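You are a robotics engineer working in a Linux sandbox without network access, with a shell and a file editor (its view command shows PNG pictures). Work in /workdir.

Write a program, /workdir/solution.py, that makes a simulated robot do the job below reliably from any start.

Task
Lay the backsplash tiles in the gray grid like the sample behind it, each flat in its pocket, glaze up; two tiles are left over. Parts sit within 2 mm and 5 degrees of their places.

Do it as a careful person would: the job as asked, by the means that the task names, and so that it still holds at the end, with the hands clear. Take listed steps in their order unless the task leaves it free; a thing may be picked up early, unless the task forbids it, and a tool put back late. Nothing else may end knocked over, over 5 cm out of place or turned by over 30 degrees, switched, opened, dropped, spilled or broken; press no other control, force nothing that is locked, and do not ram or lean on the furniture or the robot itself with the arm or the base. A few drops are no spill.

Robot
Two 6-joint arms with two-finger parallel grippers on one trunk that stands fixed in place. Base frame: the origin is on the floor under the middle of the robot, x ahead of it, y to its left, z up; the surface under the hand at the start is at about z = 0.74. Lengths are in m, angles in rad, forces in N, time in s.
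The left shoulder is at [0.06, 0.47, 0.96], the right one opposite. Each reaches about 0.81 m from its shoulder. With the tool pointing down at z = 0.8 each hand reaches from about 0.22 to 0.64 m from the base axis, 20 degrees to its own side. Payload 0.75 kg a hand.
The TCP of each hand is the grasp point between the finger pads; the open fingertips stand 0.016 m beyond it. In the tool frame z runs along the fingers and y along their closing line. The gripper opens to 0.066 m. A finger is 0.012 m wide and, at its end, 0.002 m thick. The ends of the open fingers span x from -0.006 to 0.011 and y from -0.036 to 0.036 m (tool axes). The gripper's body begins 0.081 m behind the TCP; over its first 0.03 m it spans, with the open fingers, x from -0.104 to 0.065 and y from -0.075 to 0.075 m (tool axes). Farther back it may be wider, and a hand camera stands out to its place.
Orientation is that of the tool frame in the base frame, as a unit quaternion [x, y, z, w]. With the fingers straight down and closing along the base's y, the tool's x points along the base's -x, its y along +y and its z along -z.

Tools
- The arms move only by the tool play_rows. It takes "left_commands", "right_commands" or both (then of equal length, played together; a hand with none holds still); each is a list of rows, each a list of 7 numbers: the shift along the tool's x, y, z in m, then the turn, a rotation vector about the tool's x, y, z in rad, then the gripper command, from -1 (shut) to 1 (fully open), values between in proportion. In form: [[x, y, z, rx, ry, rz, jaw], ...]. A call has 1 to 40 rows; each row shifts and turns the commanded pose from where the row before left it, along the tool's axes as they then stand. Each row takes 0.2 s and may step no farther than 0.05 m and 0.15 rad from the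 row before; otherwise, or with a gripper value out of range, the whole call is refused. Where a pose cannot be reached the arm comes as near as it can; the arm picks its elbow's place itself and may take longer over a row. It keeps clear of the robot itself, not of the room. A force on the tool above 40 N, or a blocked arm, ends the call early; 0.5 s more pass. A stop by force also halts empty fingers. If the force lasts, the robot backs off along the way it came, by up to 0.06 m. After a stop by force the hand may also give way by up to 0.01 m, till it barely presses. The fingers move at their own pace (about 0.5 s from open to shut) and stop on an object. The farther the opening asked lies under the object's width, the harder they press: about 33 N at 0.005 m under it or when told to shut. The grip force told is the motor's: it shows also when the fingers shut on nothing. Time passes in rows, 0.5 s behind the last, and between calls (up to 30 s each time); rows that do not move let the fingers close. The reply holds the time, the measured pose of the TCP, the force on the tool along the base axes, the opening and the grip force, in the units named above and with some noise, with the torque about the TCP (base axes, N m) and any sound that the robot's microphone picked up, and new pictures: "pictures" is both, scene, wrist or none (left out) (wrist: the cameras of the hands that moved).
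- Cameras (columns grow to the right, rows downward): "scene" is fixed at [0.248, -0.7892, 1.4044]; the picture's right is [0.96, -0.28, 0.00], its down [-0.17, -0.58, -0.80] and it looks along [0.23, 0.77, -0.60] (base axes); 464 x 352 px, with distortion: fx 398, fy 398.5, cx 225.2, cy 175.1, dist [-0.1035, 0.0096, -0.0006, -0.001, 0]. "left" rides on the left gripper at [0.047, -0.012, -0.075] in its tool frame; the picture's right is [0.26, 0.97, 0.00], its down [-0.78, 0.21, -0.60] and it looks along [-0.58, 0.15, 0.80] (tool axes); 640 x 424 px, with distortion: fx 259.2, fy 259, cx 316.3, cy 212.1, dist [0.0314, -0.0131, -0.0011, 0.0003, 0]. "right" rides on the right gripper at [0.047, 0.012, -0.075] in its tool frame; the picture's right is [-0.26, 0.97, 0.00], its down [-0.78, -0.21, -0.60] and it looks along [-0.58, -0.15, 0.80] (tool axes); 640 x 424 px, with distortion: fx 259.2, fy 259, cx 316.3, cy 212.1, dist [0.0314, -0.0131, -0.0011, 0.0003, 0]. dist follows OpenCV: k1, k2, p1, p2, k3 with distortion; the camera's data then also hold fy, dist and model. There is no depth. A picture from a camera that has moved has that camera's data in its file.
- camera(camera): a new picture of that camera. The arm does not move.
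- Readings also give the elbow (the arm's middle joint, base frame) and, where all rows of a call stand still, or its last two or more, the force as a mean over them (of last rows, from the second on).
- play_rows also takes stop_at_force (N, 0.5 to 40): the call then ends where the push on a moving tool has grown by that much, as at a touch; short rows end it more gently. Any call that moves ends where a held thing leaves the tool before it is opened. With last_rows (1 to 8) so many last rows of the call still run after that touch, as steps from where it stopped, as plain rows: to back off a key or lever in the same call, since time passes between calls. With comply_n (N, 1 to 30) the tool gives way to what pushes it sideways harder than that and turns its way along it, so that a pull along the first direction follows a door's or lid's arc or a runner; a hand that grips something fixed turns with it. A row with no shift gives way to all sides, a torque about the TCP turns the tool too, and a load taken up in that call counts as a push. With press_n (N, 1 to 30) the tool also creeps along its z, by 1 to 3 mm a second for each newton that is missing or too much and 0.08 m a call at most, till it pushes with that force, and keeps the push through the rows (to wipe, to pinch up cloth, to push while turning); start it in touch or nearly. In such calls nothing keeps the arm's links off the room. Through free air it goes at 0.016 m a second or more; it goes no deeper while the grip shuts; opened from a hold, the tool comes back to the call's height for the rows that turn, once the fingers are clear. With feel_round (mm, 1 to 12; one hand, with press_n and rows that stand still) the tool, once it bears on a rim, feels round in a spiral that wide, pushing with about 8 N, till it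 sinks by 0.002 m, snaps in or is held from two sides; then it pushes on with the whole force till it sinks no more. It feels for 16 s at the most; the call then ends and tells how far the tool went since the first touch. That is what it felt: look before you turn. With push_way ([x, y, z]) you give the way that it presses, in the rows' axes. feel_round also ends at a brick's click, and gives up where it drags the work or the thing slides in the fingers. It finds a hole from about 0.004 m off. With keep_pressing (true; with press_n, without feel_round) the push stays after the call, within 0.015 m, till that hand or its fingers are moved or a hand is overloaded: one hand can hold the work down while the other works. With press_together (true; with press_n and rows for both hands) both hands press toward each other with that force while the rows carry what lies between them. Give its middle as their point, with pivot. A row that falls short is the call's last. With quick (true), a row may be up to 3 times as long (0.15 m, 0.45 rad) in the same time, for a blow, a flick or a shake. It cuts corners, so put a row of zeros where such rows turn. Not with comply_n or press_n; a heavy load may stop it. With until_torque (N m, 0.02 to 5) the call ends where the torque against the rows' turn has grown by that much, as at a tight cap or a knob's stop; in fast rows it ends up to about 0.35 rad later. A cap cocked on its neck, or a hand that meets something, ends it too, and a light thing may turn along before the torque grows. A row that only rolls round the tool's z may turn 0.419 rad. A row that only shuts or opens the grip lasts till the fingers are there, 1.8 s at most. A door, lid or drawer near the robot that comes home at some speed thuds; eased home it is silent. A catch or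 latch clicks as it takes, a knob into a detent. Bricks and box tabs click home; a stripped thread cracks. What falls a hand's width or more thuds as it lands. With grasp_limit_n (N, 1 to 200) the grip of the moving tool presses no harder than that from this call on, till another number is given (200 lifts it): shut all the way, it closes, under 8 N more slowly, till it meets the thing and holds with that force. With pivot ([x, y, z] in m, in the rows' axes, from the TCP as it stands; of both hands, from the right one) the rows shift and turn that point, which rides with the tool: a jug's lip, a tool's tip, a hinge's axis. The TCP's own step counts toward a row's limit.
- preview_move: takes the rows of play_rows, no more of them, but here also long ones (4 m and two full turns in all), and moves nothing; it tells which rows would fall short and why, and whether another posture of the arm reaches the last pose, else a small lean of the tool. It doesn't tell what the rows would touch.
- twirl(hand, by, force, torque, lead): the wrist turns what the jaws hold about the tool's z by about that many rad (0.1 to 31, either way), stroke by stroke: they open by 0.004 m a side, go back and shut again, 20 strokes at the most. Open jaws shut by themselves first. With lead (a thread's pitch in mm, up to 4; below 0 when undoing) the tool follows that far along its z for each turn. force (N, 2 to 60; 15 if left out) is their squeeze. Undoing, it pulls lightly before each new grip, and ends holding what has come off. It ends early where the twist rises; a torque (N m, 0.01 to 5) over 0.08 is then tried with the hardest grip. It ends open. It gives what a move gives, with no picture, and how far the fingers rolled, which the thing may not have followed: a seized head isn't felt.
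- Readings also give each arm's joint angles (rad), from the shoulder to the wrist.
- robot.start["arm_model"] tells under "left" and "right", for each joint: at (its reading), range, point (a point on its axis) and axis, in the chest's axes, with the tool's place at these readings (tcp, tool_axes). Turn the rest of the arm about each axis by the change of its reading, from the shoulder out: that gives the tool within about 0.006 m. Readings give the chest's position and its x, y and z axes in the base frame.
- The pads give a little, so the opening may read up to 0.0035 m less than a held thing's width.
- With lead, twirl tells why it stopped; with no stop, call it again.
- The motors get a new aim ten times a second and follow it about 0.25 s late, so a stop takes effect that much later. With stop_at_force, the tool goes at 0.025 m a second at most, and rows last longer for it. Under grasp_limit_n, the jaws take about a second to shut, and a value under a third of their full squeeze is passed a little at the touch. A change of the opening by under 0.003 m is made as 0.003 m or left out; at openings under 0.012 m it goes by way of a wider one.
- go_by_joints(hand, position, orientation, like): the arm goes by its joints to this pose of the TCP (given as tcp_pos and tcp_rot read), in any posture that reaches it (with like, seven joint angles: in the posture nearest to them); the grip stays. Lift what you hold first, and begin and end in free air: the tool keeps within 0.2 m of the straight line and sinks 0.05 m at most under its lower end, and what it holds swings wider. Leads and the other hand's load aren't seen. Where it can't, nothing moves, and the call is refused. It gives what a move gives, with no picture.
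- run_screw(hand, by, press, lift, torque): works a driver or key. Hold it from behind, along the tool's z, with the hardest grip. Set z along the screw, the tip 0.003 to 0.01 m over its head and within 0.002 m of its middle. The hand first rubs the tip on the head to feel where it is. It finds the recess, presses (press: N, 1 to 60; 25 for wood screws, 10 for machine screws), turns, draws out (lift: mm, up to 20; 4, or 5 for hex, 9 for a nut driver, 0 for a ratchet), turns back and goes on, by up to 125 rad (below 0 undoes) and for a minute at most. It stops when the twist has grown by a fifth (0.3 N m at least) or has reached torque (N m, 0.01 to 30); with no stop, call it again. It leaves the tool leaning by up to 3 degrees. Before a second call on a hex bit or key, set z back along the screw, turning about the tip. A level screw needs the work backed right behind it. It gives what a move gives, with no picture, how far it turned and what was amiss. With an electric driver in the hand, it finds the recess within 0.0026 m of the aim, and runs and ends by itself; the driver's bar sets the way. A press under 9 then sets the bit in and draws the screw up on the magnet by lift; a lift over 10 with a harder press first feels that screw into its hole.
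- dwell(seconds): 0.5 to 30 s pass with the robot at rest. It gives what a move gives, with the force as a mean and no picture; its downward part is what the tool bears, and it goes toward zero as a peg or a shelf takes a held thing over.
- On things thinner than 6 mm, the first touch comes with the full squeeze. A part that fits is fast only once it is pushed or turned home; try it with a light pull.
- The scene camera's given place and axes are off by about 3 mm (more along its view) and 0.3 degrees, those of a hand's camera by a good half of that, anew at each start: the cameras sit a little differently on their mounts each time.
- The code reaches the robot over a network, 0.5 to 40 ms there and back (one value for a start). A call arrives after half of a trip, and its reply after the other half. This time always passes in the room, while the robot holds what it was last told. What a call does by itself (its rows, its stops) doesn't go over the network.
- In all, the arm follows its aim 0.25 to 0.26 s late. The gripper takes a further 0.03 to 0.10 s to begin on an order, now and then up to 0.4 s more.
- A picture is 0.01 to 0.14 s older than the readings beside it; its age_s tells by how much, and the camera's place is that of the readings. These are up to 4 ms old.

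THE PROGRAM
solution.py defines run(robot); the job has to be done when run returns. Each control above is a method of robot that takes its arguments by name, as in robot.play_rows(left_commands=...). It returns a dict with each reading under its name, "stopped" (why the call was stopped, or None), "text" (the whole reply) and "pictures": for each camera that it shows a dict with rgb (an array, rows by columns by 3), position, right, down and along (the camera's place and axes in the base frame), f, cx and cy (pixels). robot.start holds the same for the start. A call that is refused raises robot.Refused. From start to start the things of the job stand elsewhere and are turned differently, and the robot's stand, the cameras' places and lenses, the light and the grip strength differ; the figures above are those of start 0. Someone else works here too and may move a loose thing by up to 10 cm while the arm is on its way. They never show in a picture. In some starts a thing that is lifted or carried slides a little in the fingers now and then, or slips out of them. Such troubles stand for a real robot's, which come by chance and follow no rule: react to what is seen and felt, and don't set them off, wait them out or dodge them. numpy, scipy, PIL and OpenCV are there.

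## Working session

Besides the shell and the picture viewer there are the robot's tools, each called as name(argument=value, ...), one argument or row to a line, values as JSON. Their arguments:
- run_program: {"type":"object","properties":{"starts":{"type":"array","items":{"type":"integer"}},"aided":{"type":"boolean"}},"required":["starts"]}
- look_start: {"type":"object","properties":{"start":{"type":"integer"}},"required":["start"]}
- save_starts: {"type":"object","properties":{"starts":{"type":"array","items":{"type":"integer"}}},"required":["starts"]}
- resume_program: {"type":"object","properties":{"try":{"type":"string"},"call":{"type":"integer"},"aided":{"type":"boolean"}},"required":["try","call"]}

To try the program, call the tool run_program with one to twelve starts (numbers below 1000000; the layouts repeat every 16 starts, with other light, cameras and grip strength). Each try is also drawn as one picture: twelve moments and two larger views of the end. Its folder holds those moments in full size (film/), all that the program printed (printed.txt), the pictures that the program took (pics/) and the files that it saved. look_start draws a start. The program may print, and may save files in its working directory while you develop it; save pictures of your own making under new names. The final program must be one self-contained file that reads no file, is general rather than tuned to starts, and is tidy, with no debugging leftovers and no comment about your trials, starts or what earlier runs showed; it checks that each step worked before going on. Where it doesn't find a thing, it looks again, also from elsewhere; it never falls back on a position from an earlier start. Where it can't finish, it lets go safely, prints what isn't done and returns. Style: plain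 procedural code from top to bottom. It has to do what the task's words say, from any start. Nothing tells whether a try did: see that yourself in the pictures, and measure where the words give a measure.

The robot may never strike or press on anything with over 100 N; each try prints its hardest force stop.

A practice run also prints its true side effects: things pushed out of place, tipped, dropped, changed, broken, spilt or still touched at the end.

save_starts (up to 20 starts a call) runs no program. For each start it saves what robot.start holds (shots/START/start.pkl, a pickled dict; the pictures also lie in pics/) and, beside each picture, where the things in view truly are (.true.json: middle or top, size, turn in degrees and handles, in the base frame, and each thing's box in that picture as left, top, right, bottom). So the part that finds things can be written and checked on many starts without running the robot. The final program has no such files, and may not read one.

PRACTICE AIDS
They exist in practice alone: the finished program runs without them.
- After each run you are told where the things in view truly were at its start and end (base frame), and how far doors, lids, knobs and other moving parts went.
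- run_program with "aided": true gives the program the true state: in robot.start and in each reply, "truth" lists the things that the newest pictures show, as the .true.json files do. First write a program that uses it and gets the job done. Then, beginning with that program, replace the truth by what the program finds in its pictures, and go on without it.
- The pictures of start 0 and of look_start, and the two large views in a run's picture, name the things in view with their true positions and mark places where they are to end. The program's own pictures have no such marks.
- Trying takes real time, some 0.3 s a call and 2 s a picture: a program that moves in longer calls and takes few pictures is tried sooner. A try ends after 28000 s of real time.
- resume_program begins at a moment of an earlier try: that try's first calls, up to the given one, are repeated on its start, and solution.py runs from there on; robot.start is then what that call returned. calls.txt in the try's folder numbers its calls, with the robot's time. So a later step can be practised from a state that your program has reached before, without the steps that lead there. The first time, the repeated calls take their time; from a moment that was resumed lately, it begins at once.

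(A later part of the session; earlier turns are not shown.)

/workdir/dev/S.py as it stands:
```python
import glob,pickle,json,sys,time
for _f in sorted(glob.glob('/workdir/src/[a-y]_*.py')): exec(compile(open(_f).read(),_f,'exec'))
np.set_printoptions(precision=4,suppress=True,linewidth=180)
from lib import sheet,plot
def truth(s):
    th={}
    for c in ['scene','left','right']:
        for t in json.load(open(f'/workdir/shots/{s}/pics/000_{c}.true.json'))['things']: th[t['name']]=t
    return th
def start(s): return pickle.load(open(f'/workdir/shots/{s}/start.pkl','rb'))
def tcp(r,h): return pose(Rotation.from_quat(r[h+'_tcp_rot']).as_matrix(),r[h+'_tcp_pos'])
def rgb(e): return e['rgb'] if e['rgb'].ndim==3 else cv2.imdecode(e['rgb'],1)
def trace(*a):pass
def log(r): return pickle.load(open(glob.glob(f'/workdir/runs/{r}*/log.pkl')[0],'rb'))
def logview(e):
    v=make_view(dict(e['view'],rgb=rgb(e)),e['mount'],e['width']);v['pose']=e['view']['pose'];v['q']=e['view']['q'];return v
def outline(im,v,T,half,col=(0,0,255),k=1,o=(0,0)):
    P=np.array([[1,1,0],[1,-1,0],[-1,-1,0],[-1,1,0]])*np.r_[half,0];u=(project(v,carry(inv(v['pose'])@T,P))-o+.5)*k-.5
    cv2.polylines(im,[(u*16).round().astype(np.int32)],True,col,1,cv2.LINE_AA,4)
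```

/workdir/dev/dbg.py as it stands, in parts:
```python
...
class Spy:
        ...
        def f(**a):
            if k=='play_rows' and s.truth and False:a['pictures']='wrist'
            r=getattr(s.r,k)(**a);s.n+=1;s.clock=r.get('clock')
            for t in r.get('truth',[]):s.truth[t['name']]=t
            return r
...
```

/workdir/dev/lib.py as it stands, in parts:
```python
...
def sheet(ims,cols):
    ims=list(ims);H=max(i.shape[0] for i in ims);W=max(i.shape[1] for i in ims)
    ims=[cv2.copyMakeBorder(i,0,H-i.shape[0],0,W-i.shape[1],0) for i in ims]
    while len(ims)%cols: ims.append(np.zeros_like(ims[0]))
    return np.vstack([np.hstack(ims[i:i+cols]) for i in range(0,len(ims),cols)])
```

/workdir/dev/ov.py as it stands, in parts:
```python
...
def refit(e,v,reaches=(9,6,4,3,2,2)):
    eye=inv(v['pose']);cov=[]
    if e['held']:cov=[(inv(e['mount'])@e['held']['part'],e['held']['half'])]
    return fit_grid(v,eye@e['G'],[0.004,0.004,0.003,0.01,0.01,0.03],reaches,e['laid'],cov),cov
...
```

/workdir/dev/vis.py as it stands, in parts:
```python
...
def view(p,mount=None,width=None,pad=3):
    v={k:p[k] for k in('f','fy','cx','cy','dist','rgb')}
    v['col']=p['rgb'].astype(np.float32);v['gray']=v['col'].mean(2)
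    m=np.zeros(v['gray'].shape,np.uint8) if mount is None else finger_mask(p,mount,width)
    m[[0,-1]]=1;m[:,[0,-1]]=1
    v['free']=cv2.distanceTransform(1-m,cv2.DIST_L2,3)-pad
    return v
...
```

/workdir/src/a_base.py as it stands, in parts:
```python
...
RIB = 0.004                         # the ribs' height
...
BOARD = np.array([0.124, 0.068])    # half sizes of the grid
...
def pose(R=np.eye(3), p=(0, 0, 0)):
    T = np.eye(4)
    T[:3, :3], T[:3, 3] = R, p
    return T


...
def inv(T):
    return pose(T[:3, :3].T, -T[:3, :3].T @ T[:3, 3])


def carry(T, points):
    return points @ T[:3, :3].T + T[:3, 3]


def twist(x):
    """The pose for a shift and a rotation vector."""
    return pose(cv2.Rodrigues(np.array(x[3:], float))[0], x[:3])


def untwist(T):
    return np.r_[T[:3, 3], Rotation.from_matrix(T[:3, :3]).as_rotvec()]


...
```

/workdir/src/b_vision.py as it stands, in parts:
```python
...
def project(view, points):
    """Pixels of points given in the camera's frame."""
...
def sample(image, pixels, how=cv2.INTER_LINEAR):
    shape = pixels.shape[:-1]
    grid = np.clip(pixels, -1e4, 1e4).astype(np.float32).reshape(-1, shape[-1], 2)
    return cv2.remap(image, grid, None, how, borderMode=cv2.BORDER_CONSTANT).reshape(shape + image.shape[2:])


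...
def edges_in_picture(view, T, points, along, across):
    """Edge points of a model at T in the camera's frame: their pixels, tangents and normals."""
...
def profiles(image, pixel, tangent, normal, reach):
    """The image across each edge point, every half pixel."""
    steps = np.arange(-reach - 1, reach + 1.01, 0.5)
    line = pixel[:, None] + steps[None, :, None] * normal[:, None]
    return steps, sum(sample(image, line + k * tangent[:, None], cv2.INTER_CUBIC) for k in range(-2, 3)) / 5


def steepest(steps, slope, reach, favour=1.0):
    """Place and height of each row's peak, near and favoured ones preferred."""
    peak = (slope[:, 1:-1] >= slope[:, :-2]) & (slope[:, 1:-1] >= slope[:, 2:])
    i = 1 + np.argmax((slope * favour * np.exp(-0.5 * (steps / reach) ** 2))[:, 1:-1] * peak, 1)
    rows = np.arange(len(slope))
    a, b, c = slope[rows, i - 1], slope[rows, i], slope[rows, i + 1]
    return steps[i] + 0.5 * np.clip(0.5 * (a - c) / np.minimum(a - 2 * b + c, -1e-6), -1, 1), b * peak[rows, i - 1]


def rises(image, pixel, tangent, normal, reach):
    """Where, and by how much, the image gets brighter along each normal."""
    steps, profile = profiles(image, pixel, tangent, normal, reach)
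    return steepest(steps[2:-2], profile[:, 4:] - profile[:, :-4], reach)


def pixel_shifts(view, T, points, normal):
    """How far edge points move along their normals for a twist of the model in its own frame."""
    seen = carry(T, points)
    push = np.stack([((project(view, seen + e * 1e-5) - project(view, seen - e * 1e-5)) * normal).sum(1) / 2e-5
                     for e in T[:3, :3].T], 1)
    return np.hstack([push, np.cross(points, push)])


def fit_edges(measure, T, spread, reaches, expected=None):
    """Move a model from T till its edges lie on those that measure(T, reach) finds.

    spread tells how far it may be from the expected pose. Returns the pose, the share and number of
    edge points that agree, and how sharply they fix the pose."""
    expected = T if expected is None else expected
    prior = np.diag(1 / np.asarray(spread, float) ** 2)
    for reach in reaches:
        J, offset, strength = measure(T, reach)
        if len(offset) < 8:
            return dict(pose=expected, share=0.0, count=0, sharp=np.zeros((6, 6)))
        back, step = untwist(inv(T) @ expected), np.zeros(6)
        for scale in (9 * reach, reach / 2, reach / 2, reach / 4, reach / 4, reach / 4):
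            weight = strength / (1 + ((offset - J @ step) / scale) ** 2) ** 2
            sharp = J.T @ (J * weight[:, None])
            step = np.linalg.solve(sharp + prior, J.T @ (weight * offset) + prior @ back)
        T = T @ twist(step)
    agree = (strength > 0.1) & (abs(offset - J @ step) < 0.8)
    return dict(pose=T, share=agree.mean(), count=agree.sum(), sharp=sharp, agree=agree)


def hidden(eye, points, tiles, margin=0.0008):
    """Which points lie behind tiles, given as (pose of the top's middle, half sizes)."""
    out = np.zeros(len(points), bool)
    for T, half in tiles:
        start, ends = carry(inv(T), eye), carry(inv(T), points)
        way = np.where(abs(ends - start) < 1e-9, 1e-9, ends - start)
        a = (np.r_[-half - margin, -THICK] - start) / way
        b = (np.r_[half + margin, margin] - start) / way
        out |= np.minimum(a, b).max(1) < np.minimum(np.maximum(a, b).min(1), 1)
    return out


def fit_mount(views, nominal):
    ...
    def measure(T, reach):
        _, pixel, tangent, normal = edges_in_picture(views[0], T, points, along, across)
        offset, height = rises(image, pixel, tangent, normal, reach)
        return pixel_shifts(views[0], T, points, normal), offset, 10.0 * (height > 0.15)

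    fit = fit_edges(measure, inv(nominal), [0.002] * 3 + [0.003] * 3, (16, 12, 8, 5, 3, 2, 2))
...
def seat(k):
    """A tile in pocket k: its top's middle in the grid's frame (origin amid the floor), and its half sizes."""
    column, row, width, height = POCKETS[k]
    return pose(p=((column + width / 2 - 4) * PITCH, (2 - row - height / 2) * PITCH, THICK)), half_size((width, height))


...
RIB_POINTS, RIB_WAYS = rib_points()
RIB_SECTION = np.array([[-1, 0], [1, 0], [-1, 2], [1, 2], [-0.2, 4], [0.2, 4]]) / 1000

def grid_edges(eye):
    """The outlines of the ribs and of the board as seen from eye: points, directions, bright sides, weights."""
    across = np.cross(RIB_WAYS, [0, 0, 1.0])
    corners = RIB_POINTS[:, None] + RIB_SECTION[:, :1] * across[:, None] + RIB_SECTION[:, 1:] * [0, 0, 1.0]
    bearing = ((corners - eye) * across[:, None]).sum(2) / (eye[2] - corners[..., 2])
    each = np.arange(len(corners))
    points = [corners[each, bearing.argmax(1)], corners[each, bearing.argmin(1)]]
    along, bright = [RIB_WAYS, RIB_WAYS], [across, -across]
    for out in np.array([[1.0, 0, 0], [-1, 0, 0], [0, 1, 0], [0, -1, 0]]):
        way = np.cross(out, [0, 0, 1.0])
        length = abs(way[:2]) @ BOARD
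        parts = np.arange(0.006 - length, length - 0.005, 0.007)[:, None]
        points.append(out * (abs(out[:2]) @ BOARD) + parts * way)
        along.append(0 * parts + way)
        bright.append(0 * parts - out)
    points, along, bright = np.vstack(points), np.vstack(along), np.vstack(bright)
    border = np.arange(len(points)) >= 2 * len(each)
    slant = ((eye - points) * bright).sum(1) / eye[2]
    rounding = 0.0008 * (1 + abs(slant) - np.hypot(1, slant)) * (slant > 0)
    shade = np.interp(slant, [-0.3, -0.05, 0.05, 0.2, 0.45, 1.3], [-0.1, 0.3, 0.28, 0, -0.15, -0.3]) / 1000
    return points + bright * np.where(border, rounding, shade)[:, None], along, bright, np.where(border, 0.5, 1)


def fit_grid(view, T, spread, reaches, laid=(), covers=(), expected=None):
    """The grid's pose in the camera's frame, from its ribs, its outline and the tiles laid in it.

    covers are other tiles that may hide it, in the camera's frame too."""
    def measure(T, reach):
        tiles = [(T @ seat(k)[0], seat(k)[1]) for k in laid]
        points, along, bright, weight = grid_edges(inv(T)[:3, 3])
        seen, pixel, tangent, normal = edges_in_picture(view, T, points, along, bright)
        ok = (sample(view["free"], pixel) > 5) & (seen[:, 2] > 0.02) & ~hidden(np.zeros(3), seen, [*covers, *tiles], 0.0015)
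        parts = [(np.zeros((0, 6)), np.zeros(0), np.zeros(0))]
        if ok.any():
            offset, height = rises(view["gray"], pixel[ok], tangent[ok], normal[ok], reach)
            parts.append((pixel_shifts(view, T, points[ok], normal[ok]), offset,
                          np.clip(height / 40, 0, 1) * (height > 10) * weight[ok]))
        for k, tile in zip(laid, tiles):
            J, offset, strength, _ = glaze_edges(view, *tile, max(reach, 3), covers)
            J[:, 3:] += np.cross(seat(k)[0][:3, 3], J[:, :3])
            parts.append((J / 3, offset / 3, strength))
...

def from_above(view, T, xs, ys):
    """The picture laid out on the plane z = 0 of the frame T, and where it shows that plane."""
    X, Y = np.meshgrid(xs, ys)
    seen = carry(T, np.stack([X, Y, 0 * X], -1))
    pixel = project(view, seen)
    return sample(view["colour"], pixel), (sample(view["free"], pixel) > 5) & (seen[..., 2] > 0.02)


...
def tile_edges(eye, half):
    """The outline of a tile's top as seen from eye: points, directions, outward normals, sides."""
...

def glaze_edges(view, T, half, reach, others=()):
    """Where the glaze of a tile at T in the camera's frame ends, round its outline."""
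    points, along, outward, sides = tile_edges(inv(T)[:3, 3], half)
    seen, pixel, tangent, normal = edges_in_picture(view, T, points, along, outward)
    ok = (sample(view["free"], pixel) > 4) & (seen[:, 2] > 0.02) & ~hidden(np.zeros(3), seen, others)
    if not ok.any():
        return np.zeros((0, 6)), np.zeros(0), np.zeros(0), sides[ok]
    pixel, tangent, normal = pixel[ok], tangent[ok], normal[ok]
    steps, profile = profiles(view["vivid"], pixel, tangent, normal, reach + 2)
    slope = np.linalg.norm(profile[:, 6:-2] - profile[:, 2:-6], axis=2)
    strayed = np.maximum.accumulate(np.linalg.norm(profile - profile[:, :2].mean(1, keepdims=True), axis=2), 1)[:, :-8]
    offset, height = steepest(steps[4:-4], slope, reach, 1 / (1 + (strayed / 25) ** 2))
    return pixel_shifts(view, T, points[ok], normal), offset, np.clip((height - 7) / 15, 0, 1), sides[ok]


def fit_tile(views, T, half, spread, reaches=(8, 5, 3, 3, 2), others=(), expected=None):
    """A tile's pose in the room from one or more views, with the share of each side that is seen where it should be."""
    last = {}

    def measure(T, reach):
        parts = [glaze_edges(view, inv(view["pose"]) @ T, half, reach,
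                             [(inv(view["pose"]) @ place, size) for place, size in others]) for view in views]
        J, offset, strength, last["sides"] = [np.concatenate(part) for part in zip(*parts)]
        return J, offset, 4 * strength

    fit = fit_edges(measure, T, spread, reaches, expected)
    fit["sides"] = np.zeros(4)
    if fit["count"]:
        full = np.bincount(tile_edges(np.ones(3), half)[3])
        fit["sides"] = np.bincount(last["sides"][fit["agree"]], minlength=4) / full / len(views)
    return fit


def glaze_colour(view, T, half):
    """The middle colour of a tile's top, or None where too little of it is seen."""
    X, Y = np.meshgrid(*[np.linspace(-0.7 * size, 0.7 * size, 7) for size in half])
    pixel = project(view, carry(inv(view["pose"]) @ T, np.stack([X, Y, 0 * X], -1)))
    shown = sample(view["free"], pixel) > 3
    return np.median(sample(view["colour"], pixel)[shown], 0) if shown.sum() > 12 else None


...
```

View /workdir/dev/m.png

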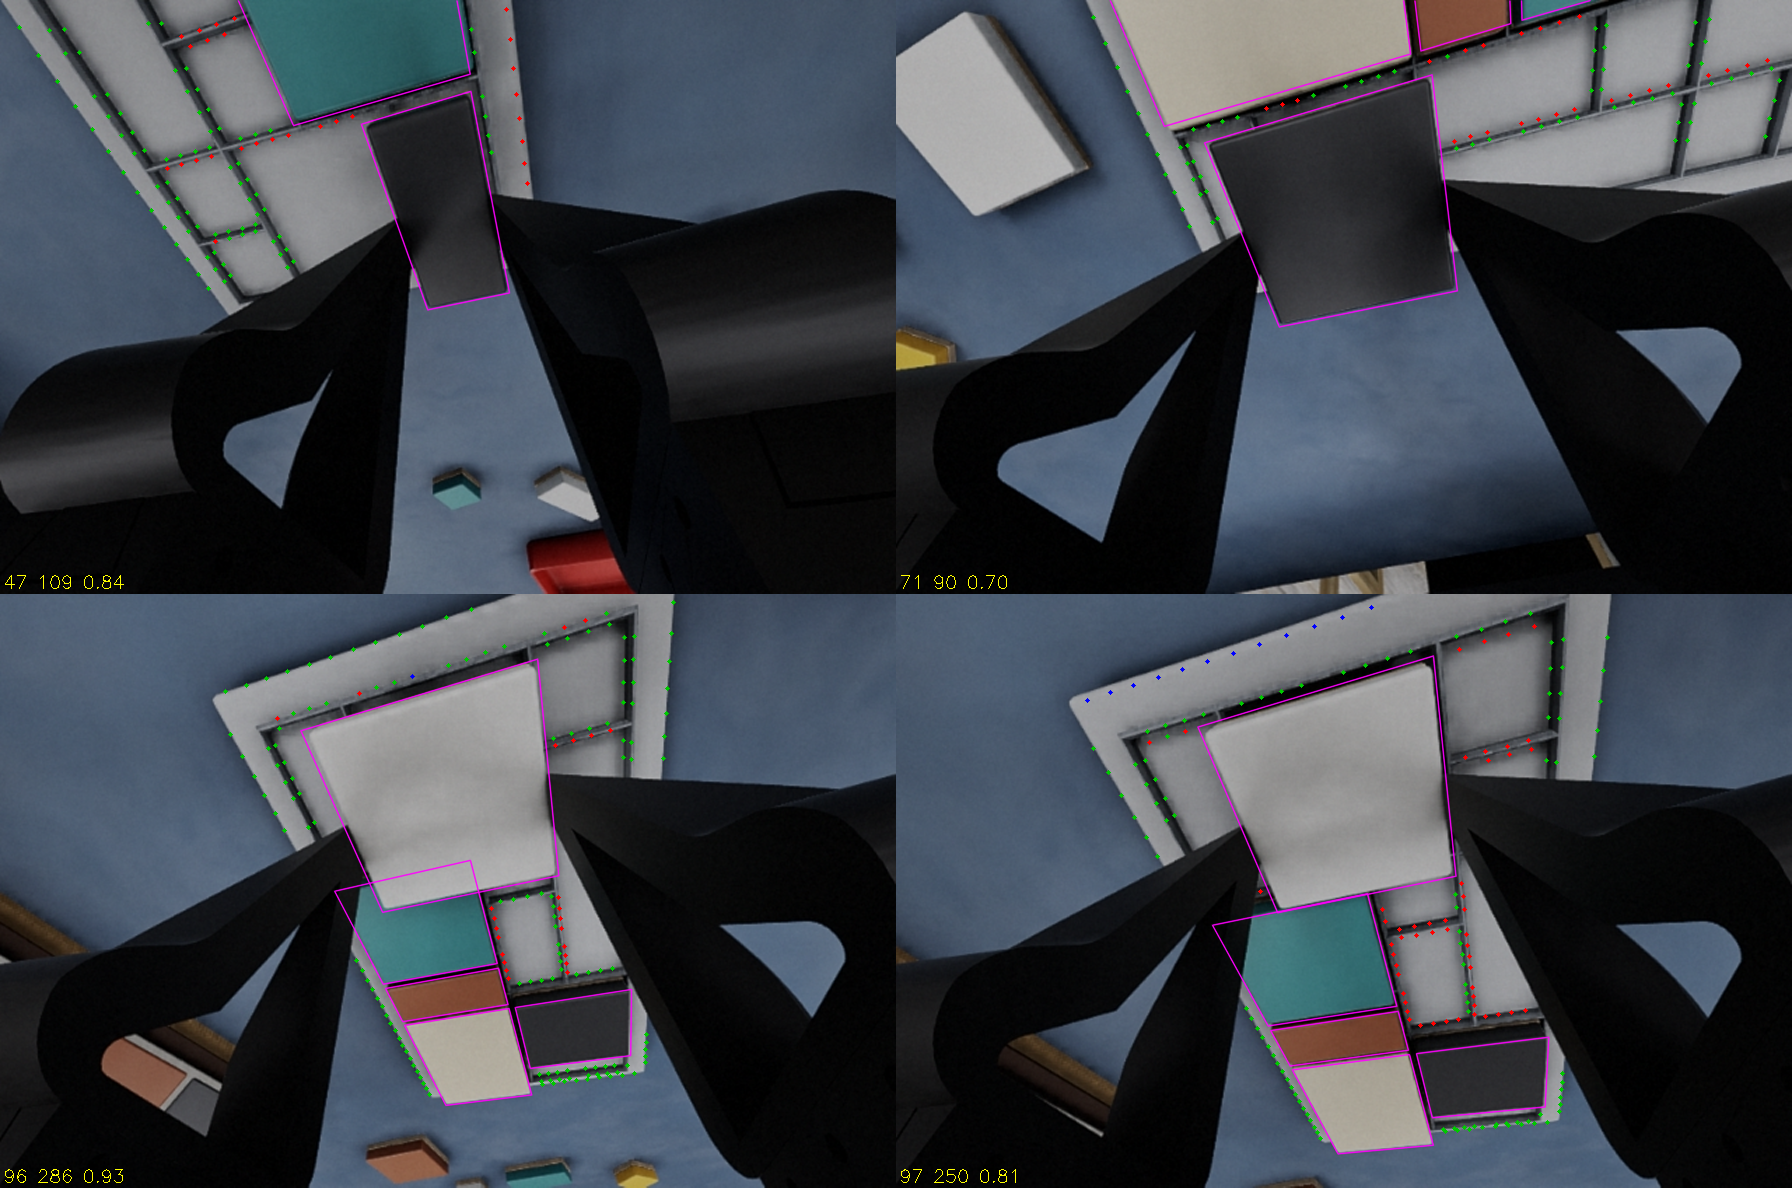

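```bash
cd /workdir/dev; python - <<'E'
from S import *
L=log('012')
def c(i,x,y,w=160,h=120,k=5,g=1.5):
    return np.clip(cv2.resize(rgb(L[i])[y:y+h,x:x+w,::-1],None,fx=k,fy=k,interpolation=cv2.INTER_CUBIC)*g,0,255).astype(np.uint8)
cv2.imwrite('m.png',sheet([c(97,360,0),c(97,120,20),c(47,100,50),c(47,240,30,g=2.5),c(46,240,20,g=2.5),c(71,380,20)],2))
E
```

```text
(no output)
```

View /workdir/dev/m.png

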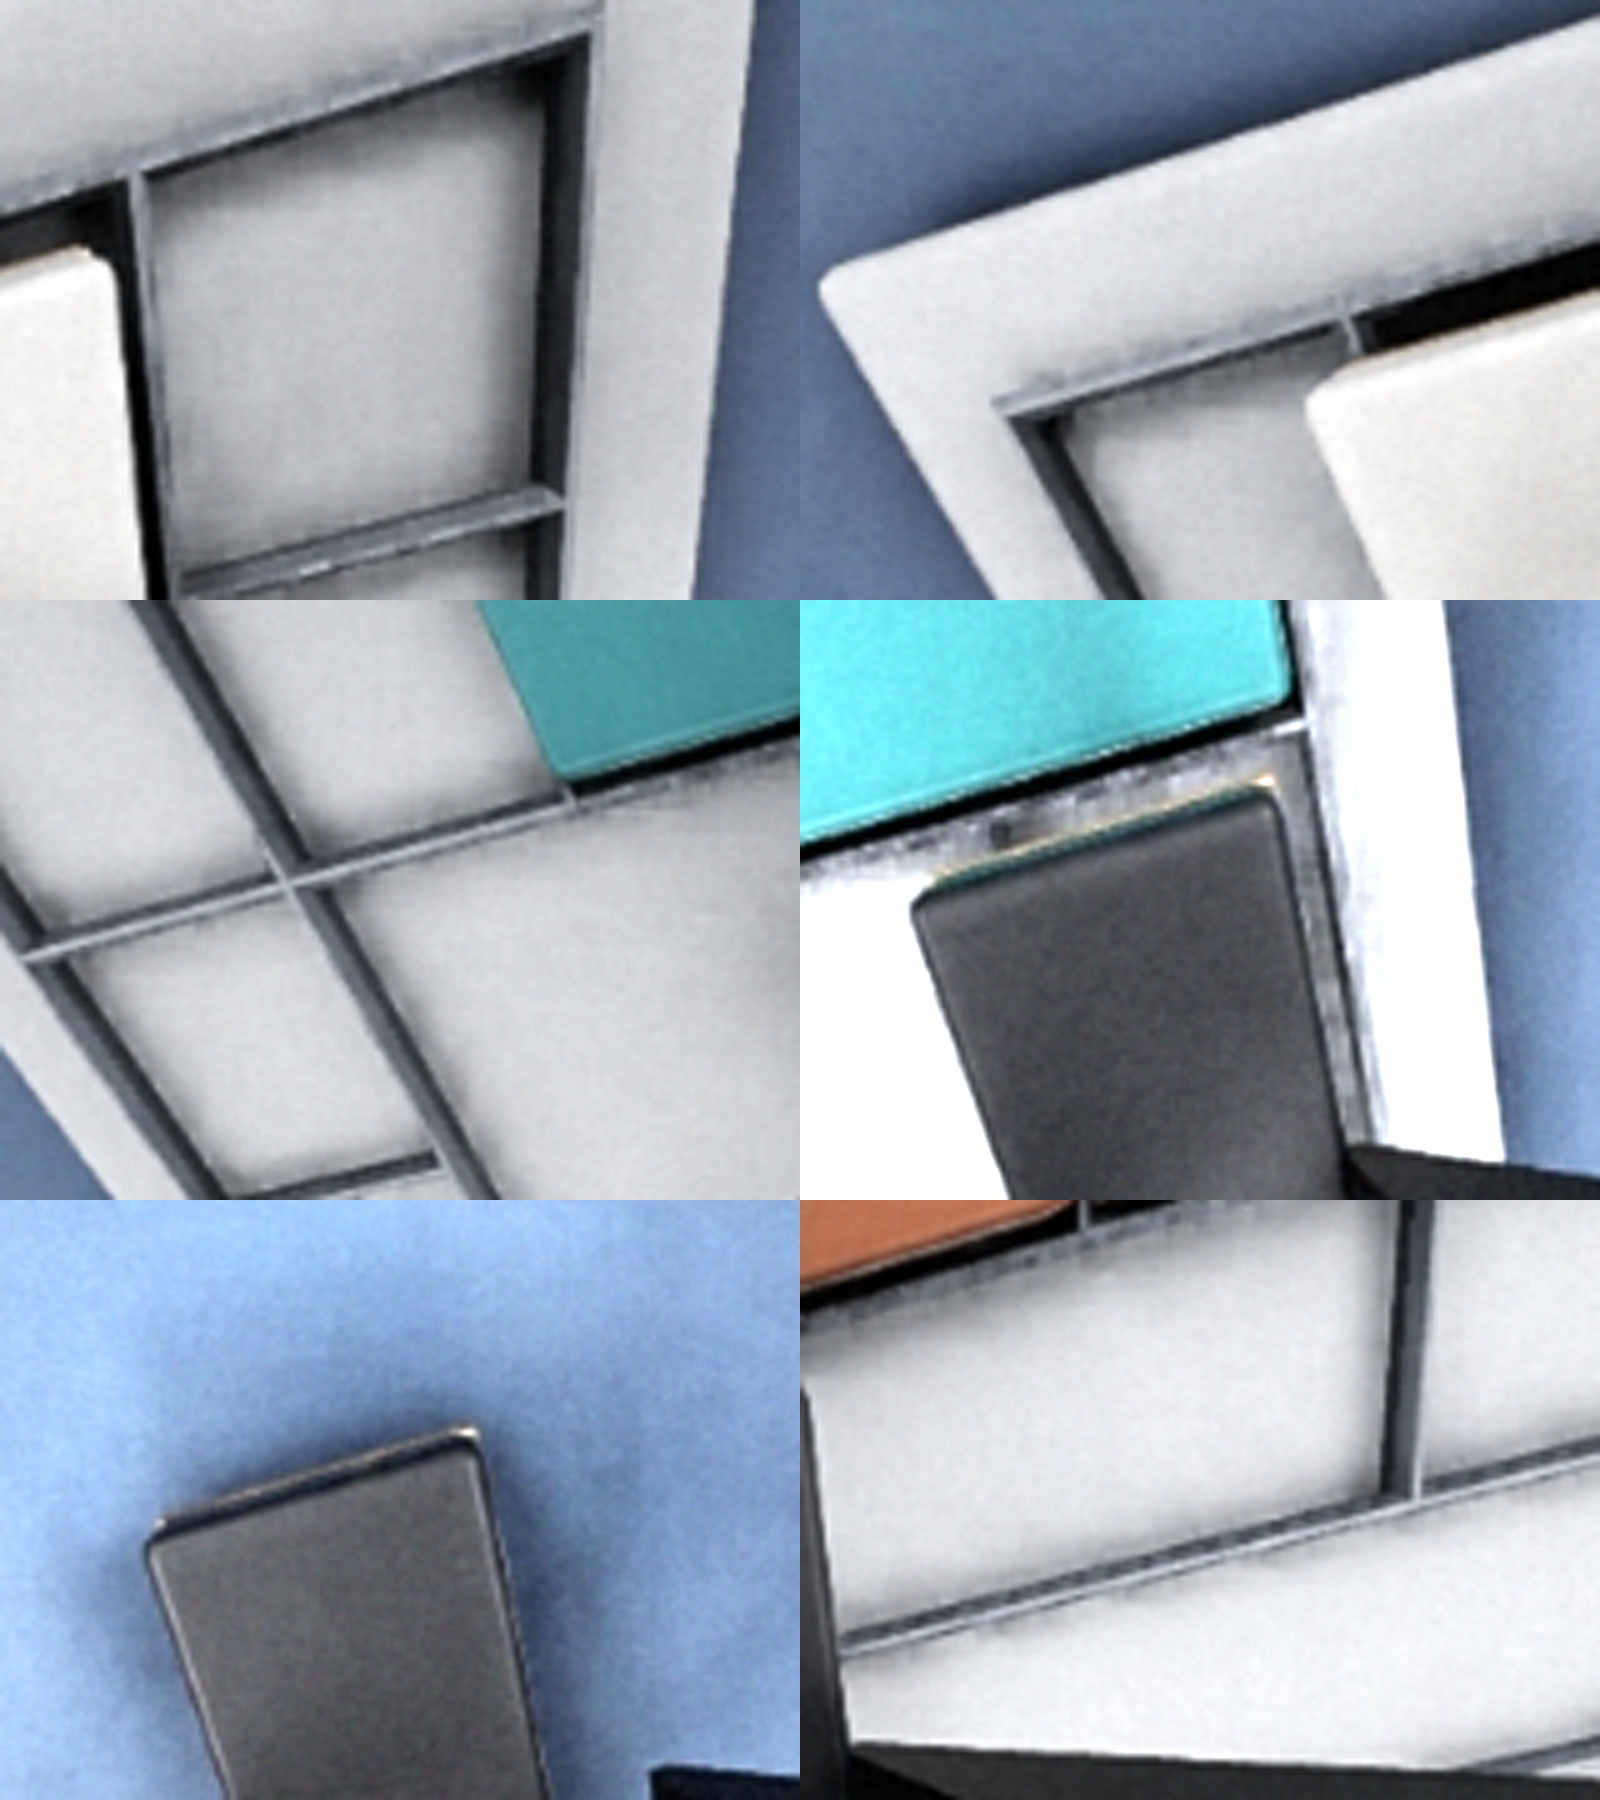

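```bash
cd /workdir/dev; cat > prof.py <<'E'
from S import *
# rib cross profiles against geometry, pose from board outline + ribs (old fit) in views where it looked right
import ov
L=log('012');ims=[]
for i in (23,24,96,40,47,31):
    e=L[i];v=logview(e);f,cov=ov.refit(e,v);T=f['pose'];eye=inv(T)[:3,3]
    tiles=[(T@seat(j)[0],seat(j)[1]) for j in e['laid']]
    for o in (0,1):
        rows=[]
        for p,w in zip(RIB_POINTS,RIB_WAYS):
            if w[o]!=1:continue
            ac=np.cross(w,[0,0,1.]);sl=((p-eye)@ac)/eye[2]
            P=p+np.arange(-.008,.008,.00005)[:,None]*ac+[0,0,.004];seen=carry(T,P);px=project(v,seen)
            if (sample(v['free'],px)<4).any() or hidden(np.zeros(3),seen,cov+tiles,.001).any() or np.linalg.norm(p-eye)>.19:continue
            g=sample(v['gray'],px,cv2.INTER_CUBIC);rows.append((sl,g/np.percentile(g,90)))
        im=np.full((300,320,3),(80,0,0),np.uint8)
        for sl,g in rows:
            r=int(150+sl*130)
            if 2<r<297: im[r-2:r+3]=np.clip(g*230,0,255)[None,:,None]
        for y,z in RIB_SECTION:
            pts=[(160+(y+(z-.004)*sl)/.00005,150+sl*130) for sl in(-1.1,1.1)]
            cv2.polylines(im,[np.array(pts).astype(np.int32)],False,(0,0,255) if z==0 else (0,200,0) if z<.003 else (0,255,255),1)
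        cv2.putText(im,f'{i} {o}',(2,12),0,.5,(0,255,255));ims.append(im)
cv2.imwrite('m.png',sheet(ims,4))
E
python prof.py
```

```text
(no output)
```

View /workdir/dev/m.png

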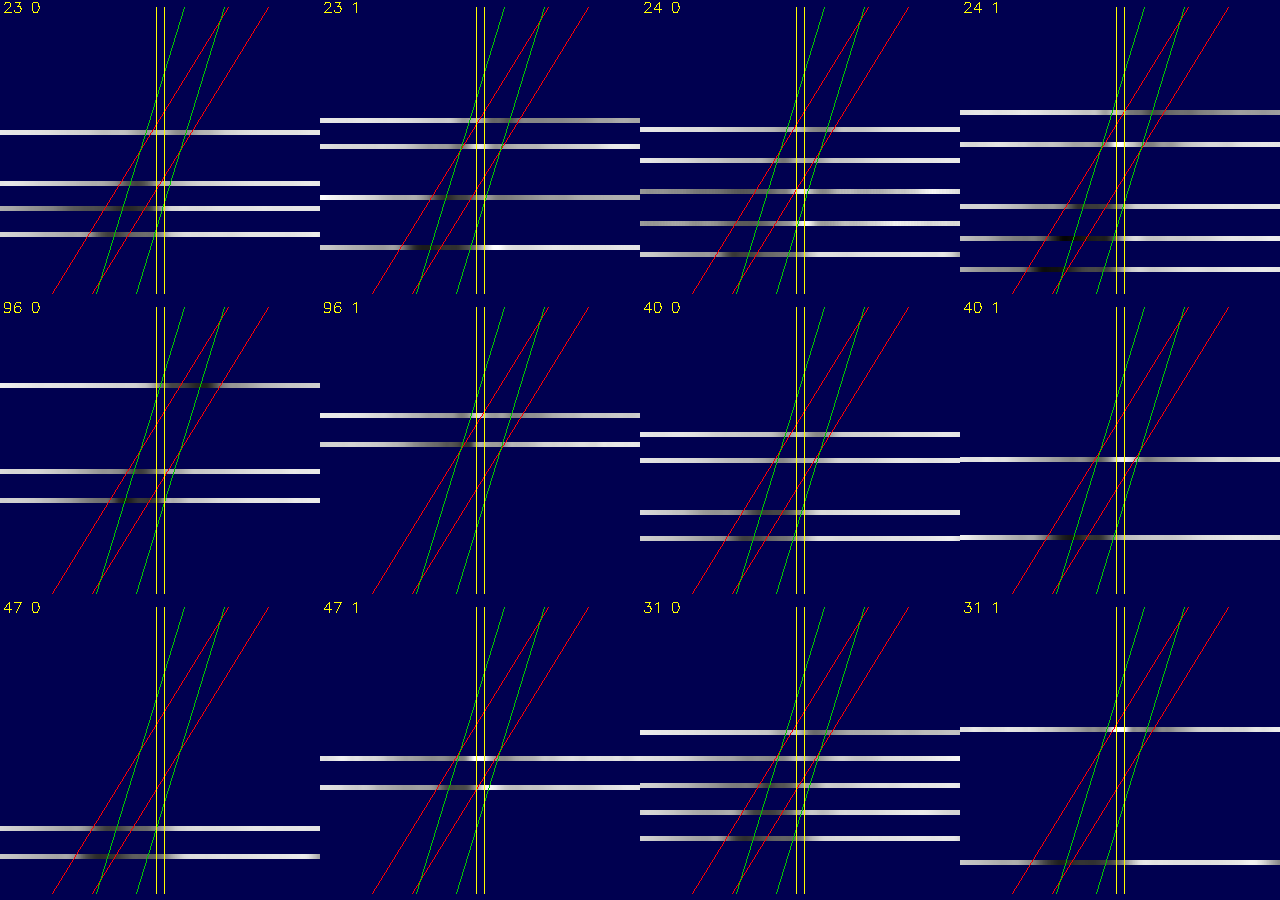

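```bash
cd /workdir; python - <<'E'
b=open('src/b_vision.py').read()
i=b.index('def steepest(');j=b.index('def pixel_shifts')
b=b[:i]+'''def rises(image, pixel, tangent, normal, reach):
    """By how much the image gets brighter along each normal, every half pixel from -reach to reach."""
    profile = profiles(image, pixel, tangent, normal, reach + 1)
    return profile[:, 4:] - profile[:, :-4]


def peaks(response, reach):
    """Place and height of the peak in each row that lies within reach of its middle, near ones preferred."""
    steps = (np.arange(response.shape[1]) - response.shape[1] // 2) / 2
    peak = (response[:, 1:-1] >= response[:, :-2]) & (response[:, 1:-1] >= response[:, 2:]) & (abs(steps[1:-1]) <= reach)
    i = 1 + np.argmax((response * np.exp(-0.5 * (steps / reach) ** 2))[:, 1:-1] * peak, 1)
    rows = np.arange(len(response))
    a, b, c = response[rows, i - 1], response[rows, i], response[rows, i + 1]
    return steps[i] + 0.5 * np.clip(0.5 * (a - c) / np.minimum(a - 2 * b + c, -1e-6), -1, 1), b * peak[rows, i - 1]


'''+b[j:]
b=b.replace('''    steps = np.arange(-reach - 1, reach + 1.01, 0.5)
''','''    steps = np.arange(-reach, reach + 0.01, 0.5)
''').replace('''    return steps, sum(sample(image''','''    return sum(sample(image''').replace('''every half pixel."""
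    steps''','''every half pixel from -reach to reach."""
    steps''')
i=b.index('def fit_edges(');j=b.index('def hidden(')
b=b[:i]+'''def vote(J, response, spread):
    """The twist within twice the spread that puts the most edge points on edges."""
    pull = np.sqrt(np.mean(J ** 2, 0)) * spread
    counts = np.clip((2.5 * pull).astype(int), 0, 12)
    while np.prod(2 * counts + 1) > 20000:
        counts[counts.argmax()] -= 1
    trials = np.stack(np.meshgrid(*[np.arange(-n, n + 1) * 2 / max(n, 1) for n in counts]), -1).reshape(-1, len(counts))
    response = np.pad(cv2.GaussianBlur(np.clip(response, 0, 1), (7, 1), 1.2), ((0, 0), (1, 1)))
    thin = slice(0, None, 1 + len(J) // 250)
    columns = np.clip(np.float32(2 * trials) @ np.float32(J[thin] * spread).T + response.shape[1] / 2, 0, response.shape[1] - 1)
    score = response[thin][np.arange(columns.shape[1]), columns.astype(np.int16)].sum(1)
    return trials[np.argmax(score * (1 - 0.01 * (trials ** 2).sum(1)))] * spread


def fit_edges(measure, T, spread, reaches, search=None):
    """Move a model from T till its edges lie on those that measure(T, reach) shows.

    spread tells how far it may be from T, and ends with the spreads of any further unknowns of the model.
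    search, in pixels, adds a first vote of all edges together. Returns the pose, the share and number of
    edge points that agree, and how sharply they fix the pose."""
    expected, spread = T, np.asarray(spread, float)
    prior, failed = np.diag(1 / spread ** 2), dict(pose=T, share=0.0, count=0, sharp=np.zeros((6, 6)))
    if search:
        J, response, weight = measure(T, search)
        if len(J) < 8:
            return failed
        T = T @ twist(vote(J[:, :6], np.clip(response, 0, 1) * weight[:, None], spread[:6]))
    for reach in reaches:
        J, response, weight = measure(T, np.ceil(reach) + 1)
        if len(J) < 8:
            return failed
        offset, height = peaks(response, reach)
        strength = np.clip(height, 0, 1) * (height > 0.25) * weight
        back, step = np.r_[untwist(inv(T) @ expected), 0 * spread[6:]], 0 * spread
        for scale in (2 * reach, reach / 2, reach / 2, reach / 3, reach / 3):
            trust = 4 * strength / (1 + ((offset - J @ step) / scale) ** 2) ** 2
            sharp = J.T @ (J * trust[:, None])
            step = np.linalg.solve(sharp + prior, J.T @ (trust * offset) + prior @ back)
        T = T @ twist(step[:6])
    agree = (strength > 0) & (abs(offset - J @ step) < 0.8)
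    return dict(pose=T, share=weight[agree].sum() / weight.sum(), count=agree.sum(), sharp=sharp[:6, :6] / 4, agree=agree)


'''+b[j:]
b=b.replace('''        offset, height = rises(image, pixel, tangent, normal, reach)
        return pixel_shifts(views[0], T, points, normal), offset, 10.0 * (height > 0.15)
''','''        return (pixel_shifts(views[0], T, points, normal), rises(image, pixel, tangent, normal, reach) / 0.5,
                np.full(len(points), 2.5))
''')
i=b.index('def grid_edges(');j=b.index('def from_above')
b=b[:i]+'''def grid_edges(eye):
    """The edges of the ribs and of the board as seen from eye: points, directions, bright sides, weights.

    A rib seen aslant is a dark band. Seen from near and right above, it is faint but for its bright ridge."""
    across = np.cross(RIB_WAYS, [0, 0, 1.0])
    corners = RIB_POINTS[:, None] + RIB_SECTION[:, :1] * across[:, None] + RIB_SECTION[:, 1:] * [0, 0, 1.0]
    bearing = ((corners - eye) * across[:, None]).sum(2) / (eye[2] - corners[..., 2])
    each, distance = np.arange(len(corners)), np.linalg.norm(RIB_POINTS - eye, axis=1)
    steep = (abs(bearing[:, 4]) < 0.4) & (distance < 0.2)
    parts = []
    for side, outermost in ((across, bearing.argmax(1)), (-across, bearing.argmin(1))):
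        slant = ((eye - RIB_POINTS) * side).sum(1) / eye[2]
        shade = np.interp(slant, [-0.3, -0.05, 0.05, 0.2, 0.45, 1.3], [-0.1, 0.3, 0.28, 0, -0.15, -0.3]) / 1000
        weight = np.where(steep, np.where(slant > 0.15, 0.5, 0.15), 1)
        parts.append((corners[each, outermost] + side * shade[:, None], RIB_WAYS, side, weight))
        ridge = steep & (slant > -0.15)
        points = RIB_POINTS + [0, 0, RIB] + side * (0.0001 + distance[:, None] / 400)
        parts.append((points[ridge], RIB_WAYS[ridge], -side[ridge], np.full(ridge.sum(), 0.5)))
    for out in np.array([[1.0, 0, 0], [-1, 0, 0], [0, 1, 0], [0, -1, 0]]):
        way = np.cross(out, [0, 0, 1.0])
        length, reach = abs(way[:2]) @ BOARD, abs(out[:2]) @ BOARD
        places = np.arange(0.005 - length, length - 0.004, 0.005)[:, None]
        slant = max(0, (reach - eye @ out) / eye[2])
        points = out * (reach - 0.0008 * (1 + slant - np.hypot(1, slant))) + places * way
        parts.append((points, 0 * places + way, 0 * places - out, np.full(len(places), 1.0 if slant else 0.25)))
    return [np.concatenate(part) for part in zip(*parts)]


def fit_grid(view, T, spread, reaches, laid=(), covers=(), search=None):
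    """The grid's pose in the camera's frame, from its ribs, its outline and the tiles laid in it.

    covers are other tiles that may hide it, in the camera's frame too."""
    def measure(T, reach):
        tiles = [(T @ seat(k)[0], seat(k)[1]) for k in laid]
        points, along, bright, weight = grid_edges(inv(T)[:3, 3])
        seen, pixel, tangent, normal = edges_in_picture(view, T, points, along, bright)
        ok = (sample(view["free"], pixel) > 5) & (seen[:, 2] > 0.02) & ~hidden(np.zeros(3), seen, [*covers, *tiles], 0.0015)
        if not ok.any():
            return [], [], []
        parts = [(pixel_shifts(view, T, points[ok], normal[ok]),
                  rises(view["gray"], pixel[ok], tangent[ok], normal[ok], reach) / 40, weight[ok])]
        for k, tile in zip(laid, tiles):
            J, response, _ = glaze_edges(view, *tile, reach, covers)
            J[:, 3:6] += np.cross(seat(k)[0][:3, 3], J[:, :3])
            parts.append((J[:, :6], response, np.full(len(J), 0.15)))
        return [np.concatenate(part) for part in zip(*parts)]

    return fit_edges(measure, T, spread, reaches, search)


'''+b[j:]
i=b.index('def glaze_edges(');j=b.index('def glaze_colour')
b=b[:i]+'''def glaze_edges(view, T, half, reach, others=()):
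    """Where the glaze of a tile at T in the camera's frame ends, round its outline.

    Besides the twist, the outline may swell: it seems wider or narrower by the glaze and the light."""
    points, along, outward, sides = tile_edges(inv(T)[:3, 3], half)
    seen, pixel, tangent, normal = edges_in_picture(view, T, points, along, outward)
    ok = (sample(view["free"], pixel) > 4) & (seen[:, 2] > 0.02) & ~hidden(np.zeros(3), seen, others)
    if not ok.any():
        return np.zeros((0, 7)), np.zeros((0, int(4 * reach) + 1)), sides[ok]
    profile = profiles(view["vivid"], pixel[ok], tangent[ok], normal[ok], reach + 3)
    slope = np.linalg.norm(profile[:, 8:-4] - profile[:, 4:-8], axis=2)
    strayed = np.maximum.accumulate(np.linalg.norm(profile - profile[:, :2].mean(1, keepdims=True), axis=2), 1)
    J = pixel_shifts(view, T, points[ok], normal[ok])
    return (np.c_[J, (J[:, :3] * outward[ok]).sum(1)], slope / 26 / (1 + (strayed[:, 2:-10] / 35) ** 2), sides[ok])


def fit_tile(views, T, half, spread, reaches=(3, 2, 2), search=None, others=()):
    """A tile's pose in the room from one or more views, with the share of each side that is seen where it should be."""
    last = {}

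    def measure(T, reach):
        parts = [glaze_edges(view, inv(view["pose"]) @ T, half, reach,
                             [(inv(view["pose"]) @ place, size) for place, size in others]) for view in views]
        J, response, last["sides"] = [np.concatenate(part) for part in zip(*parts)]
        return J, response, np.ones(len(J))

    fit = fit_edges(measure, T, [*spread, 0.00012], reaches, search)
    fit["sides"] = np.zeros(4)
    if fit["count"]:
        full = np.bincount(tile_edges(np.ones(3), half)[3])
        fit["sides"] = np.bincount(last["sides"][fit["agree"]], minlength=4) / full / len(views)
    return fit


'''+b[j:]
open('src/b_vision.py','w').write(b)
E
cd dev; cat > t7.py <<'E'
from S import *
L=log(sys.argv[1]);t0=time.time();prev=None
for i,e in enumerate(L):
    if not e['held'] or i>113:continue
    v=logview(e);eye=inv(v['pose']);cov=[(inv(e['mount'])@e['held']['part'],e['held']['half'])]
    g=e['truth']['laying grid'];G=L[22]['G']
    f=fit_grid(v,eye@G,[0.002,0.002,0.0012,0.003,0.003,0.006],(2,1.5,1.5),e['laid'],cov,search=14)
    W=v['pose']@f['pose'];P=seat(e['held']['pocket'])[0]
    print(i,e['held']['pocket'],f['count'],round(f['share'],2),(untwist(inv(G@P)@W@P)*1000).round(1),g['centre'][:2],g['yaw'])
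print(time.time()-t0)
E
python t7.py 012
```

```text
23 0 356 0.95 [-0.2  0.3  0.  -0.2 -2.7  3.7] [0.461, -0.065] -99.0
24 0 284 0.94 [ 0.5  0.4 -0.2 -0.8 -3.3  2.2] [0.461, -0.065] -99.0
31 2 221 0.96 [ 0.2  0.3  0.5  0.1 -2.2 -1. ] [0.461, -0.065] -99.0
32 2 184 0.91 [ 1.3 -0.2  0.1 -0.3  1.9 -1.2] [0.461, -0.065] -99.0
33 2 188 0.93 [ 0.5  0.1  0.  -0.3 -2.1 -1.1] [0.461, -0.065] -99.0
40 1 288 0.94 [ 0.2  0.1  0.1  0.1 -2.2 -0.1] [0.461, -0.065] -99.0
41 1 270 0.96 [ 0.4 -0.4 -0.2 -0.  -2.3 -0.5] [0.461, -0.065] -99.0
42 1 271 0.97 [ 0.2  0.1  0.2  0.2 -2.2  0. ] [0.461, -0.065] -99.0
47 3 150 0.95 [ 0.5 -0.5  0.4  1.3 -2.1 -2.2] [0.461, -0.065] -99.0
48 3 120 0.93 [ 0.9 -0.4  0.2  0.5 -1.2 -2.5] [0.461, -0.065] -99.0
49 3 125 0.97 [ 0.4 -0.   0.9  0.7  0.  -1.8] [0.461, -0.065] -99.0
50 3 125 0.97 [ 0.4 -0.1  0.5  0.5 -0.2 -2.6] [0.461, -0.065] -99.0
53 3 151 0.97 [ 0.6 -0.2  0.4  1.3 -1.5 -2. ] [0.461, -0.065] -99.0
54 3 122 0.96 [ 0.9 -0.   0.6  0.1 -0.9 -1.4] [0.461, -0.065] -99.0
55 3 118 0.96 [ 0.5 -0.3  0.3  0.4 -0.7 -0.9] [0.461, -0.065] -99.0
56 3 123 0.96 [ 0.4 -0.2  0.3  0.3 -1.1 -1.4] [0.461, -0.065] -99.0
59 3 153 0.96 [ 0.5 -0.2  0.2  1.1 -2.  -1.7] [0.461, -0.065] -99.0
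60 3 120 0.93 [ 0.6 -0.1  0.5 -0.  -0.7  0.1] [0.461, -0.065] -99.0
61 3 121 0.96 [ 0.8 -0.   0.3  0.4 -0.2 -2.6] [0.461, -0.065] -99.0
62 3 114 0.97 [ 0.5 -0.1  0.6  0.7 -0.3 -3. ] [0.461, -0.065] -99.0
65 3 147 0.97 [ 0.6 -0.4  0.6  1.3 -2.  -2.1] [0.461, -0.065] -99.0
66 3 121 0.96 [ 0.6 -0.2  0.6  0.6 -1.3 -1.3] [0.461, -0.065] -99.0
67 3 123 0.96 [ 0.7 -0.   0.6  0.6 -1.  -2.1] [0.461, -0.065] -99.0
68 3 125 0.95 [ 1.  -0.   0.3  0.5 -0.7 -1.4] [0.461, -0.065] -99.0
71 6 124 0.84 [-1.   1.  -0.3 -0.6 -3.8  1.5] [0.461, -0.065] -99.0
72 6 87 0.85 [-1.2  1.3  0.  -0.8 -3.1  2.9] [0.461, -0.065] -99.0
75 6 107 0.85 [-1.1  1.1 -0.1 -0.8 -3.6  1.4] [0.461, -0.065] -99.0
76 6 88 0.87 [-1.4  1.3 -0.2 -0.7 -3.   2.4] [0.461, -0.065] -99.0
77 6 80 0.86 [-2.1  1.6  0.1 -0.4 -2.8  4.4] [0.461, -0.065] -99.0
80 6 104 0.88 [-0.1  0.1 -1.3 -0.7 -3.7  0.9] [0.461, -0.065] -99.0
81 6 92 0.87 [-1.2  1.  -0.3 -0.5 -3.3  0.5] [0.461, -0.065] -99.0
82 6 89 0.86 [-1.4  1.5 -0.   0.1 -1.4  3. ] [0.461, -0.065] -99.0
83 6 87 0.87 [-1.4  1.4  0.  -0.5 -2.1  2.2] [0.461, -0.065] -99.0
86 6 109 0.89 [-0.9  0.8 -0.1 -0.4 -3.   2.4] [0.461, -0.065] -99.0
87 6 87 0.88 [-1.2  1.1 -0.2 -0.8 -2.7  1.5] [0.461, -0.065] -99.0
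88 6 97 0.89 [-1.1  1.3 -0.3  0.2 -1.7  1.2] [0.462, -0.065] -99.0
89 6 103 0.91 [-0.7  1.  -0.3 -0.4 -1.9  1.1] [0.462, -0.065] -99.0
96 4 293 0.88 [ 0.1  0.1 -0.3 -1.5  0.4 -1.8] [0.462, -0.065] -99.0
97 4 288 0.88 [-0.   0.2  0.  -1.7  0.2 -2.1] [0.462, -0.065] -99.0
98 4 294 0.89 [-0.2  0.1  0.2 -1.9  0.8 -1.4] [0.462, -0.065] -99.0
99 4 298 0.89 [ 0.   0.2  0.1 -2.   0.6 -2. ] [0.462, -0.065] -99.0
102 4 298 0.88 [-0.1 -0.  -0.2 -1.1  0.9 -1.6] [0.462, -0.065] -99.0
103 4 290 0.89 [-0.2  0.1 -0.1 -1.8  0.5 -2.1] [0.462, -0.065] -99.0
104 4 291 0.89 [-0.2  0.1  0.1 -1.8  0.7 -1.8] [0.462, -0.065] -99.0
105 4 304 0.9 [-0.2  0.2  0.1 -1.8  0.9 -1.2] [0.462, -0.065] -99.0
108 4 306 0.86 [ 0.5 -0.5 -0.  -3.4 -1.6  0.2] [0.462, -0.065] -99.0
109 4 298 0.89 [-0.1  0.   0.  -1.6  0.4 -1.9] [0.462, -0.065] -99.0
110 4 299 0.9 [-0.2  0.  -0.1 -1.6  0.5 -1.9] [0.462, -0.065] -99.0
111 4 294 0.89 [-0.2  0.3  0.4 -1.8  0.4 -1.9] [0.462, -0.065] -99.0
4.712873935699463
```

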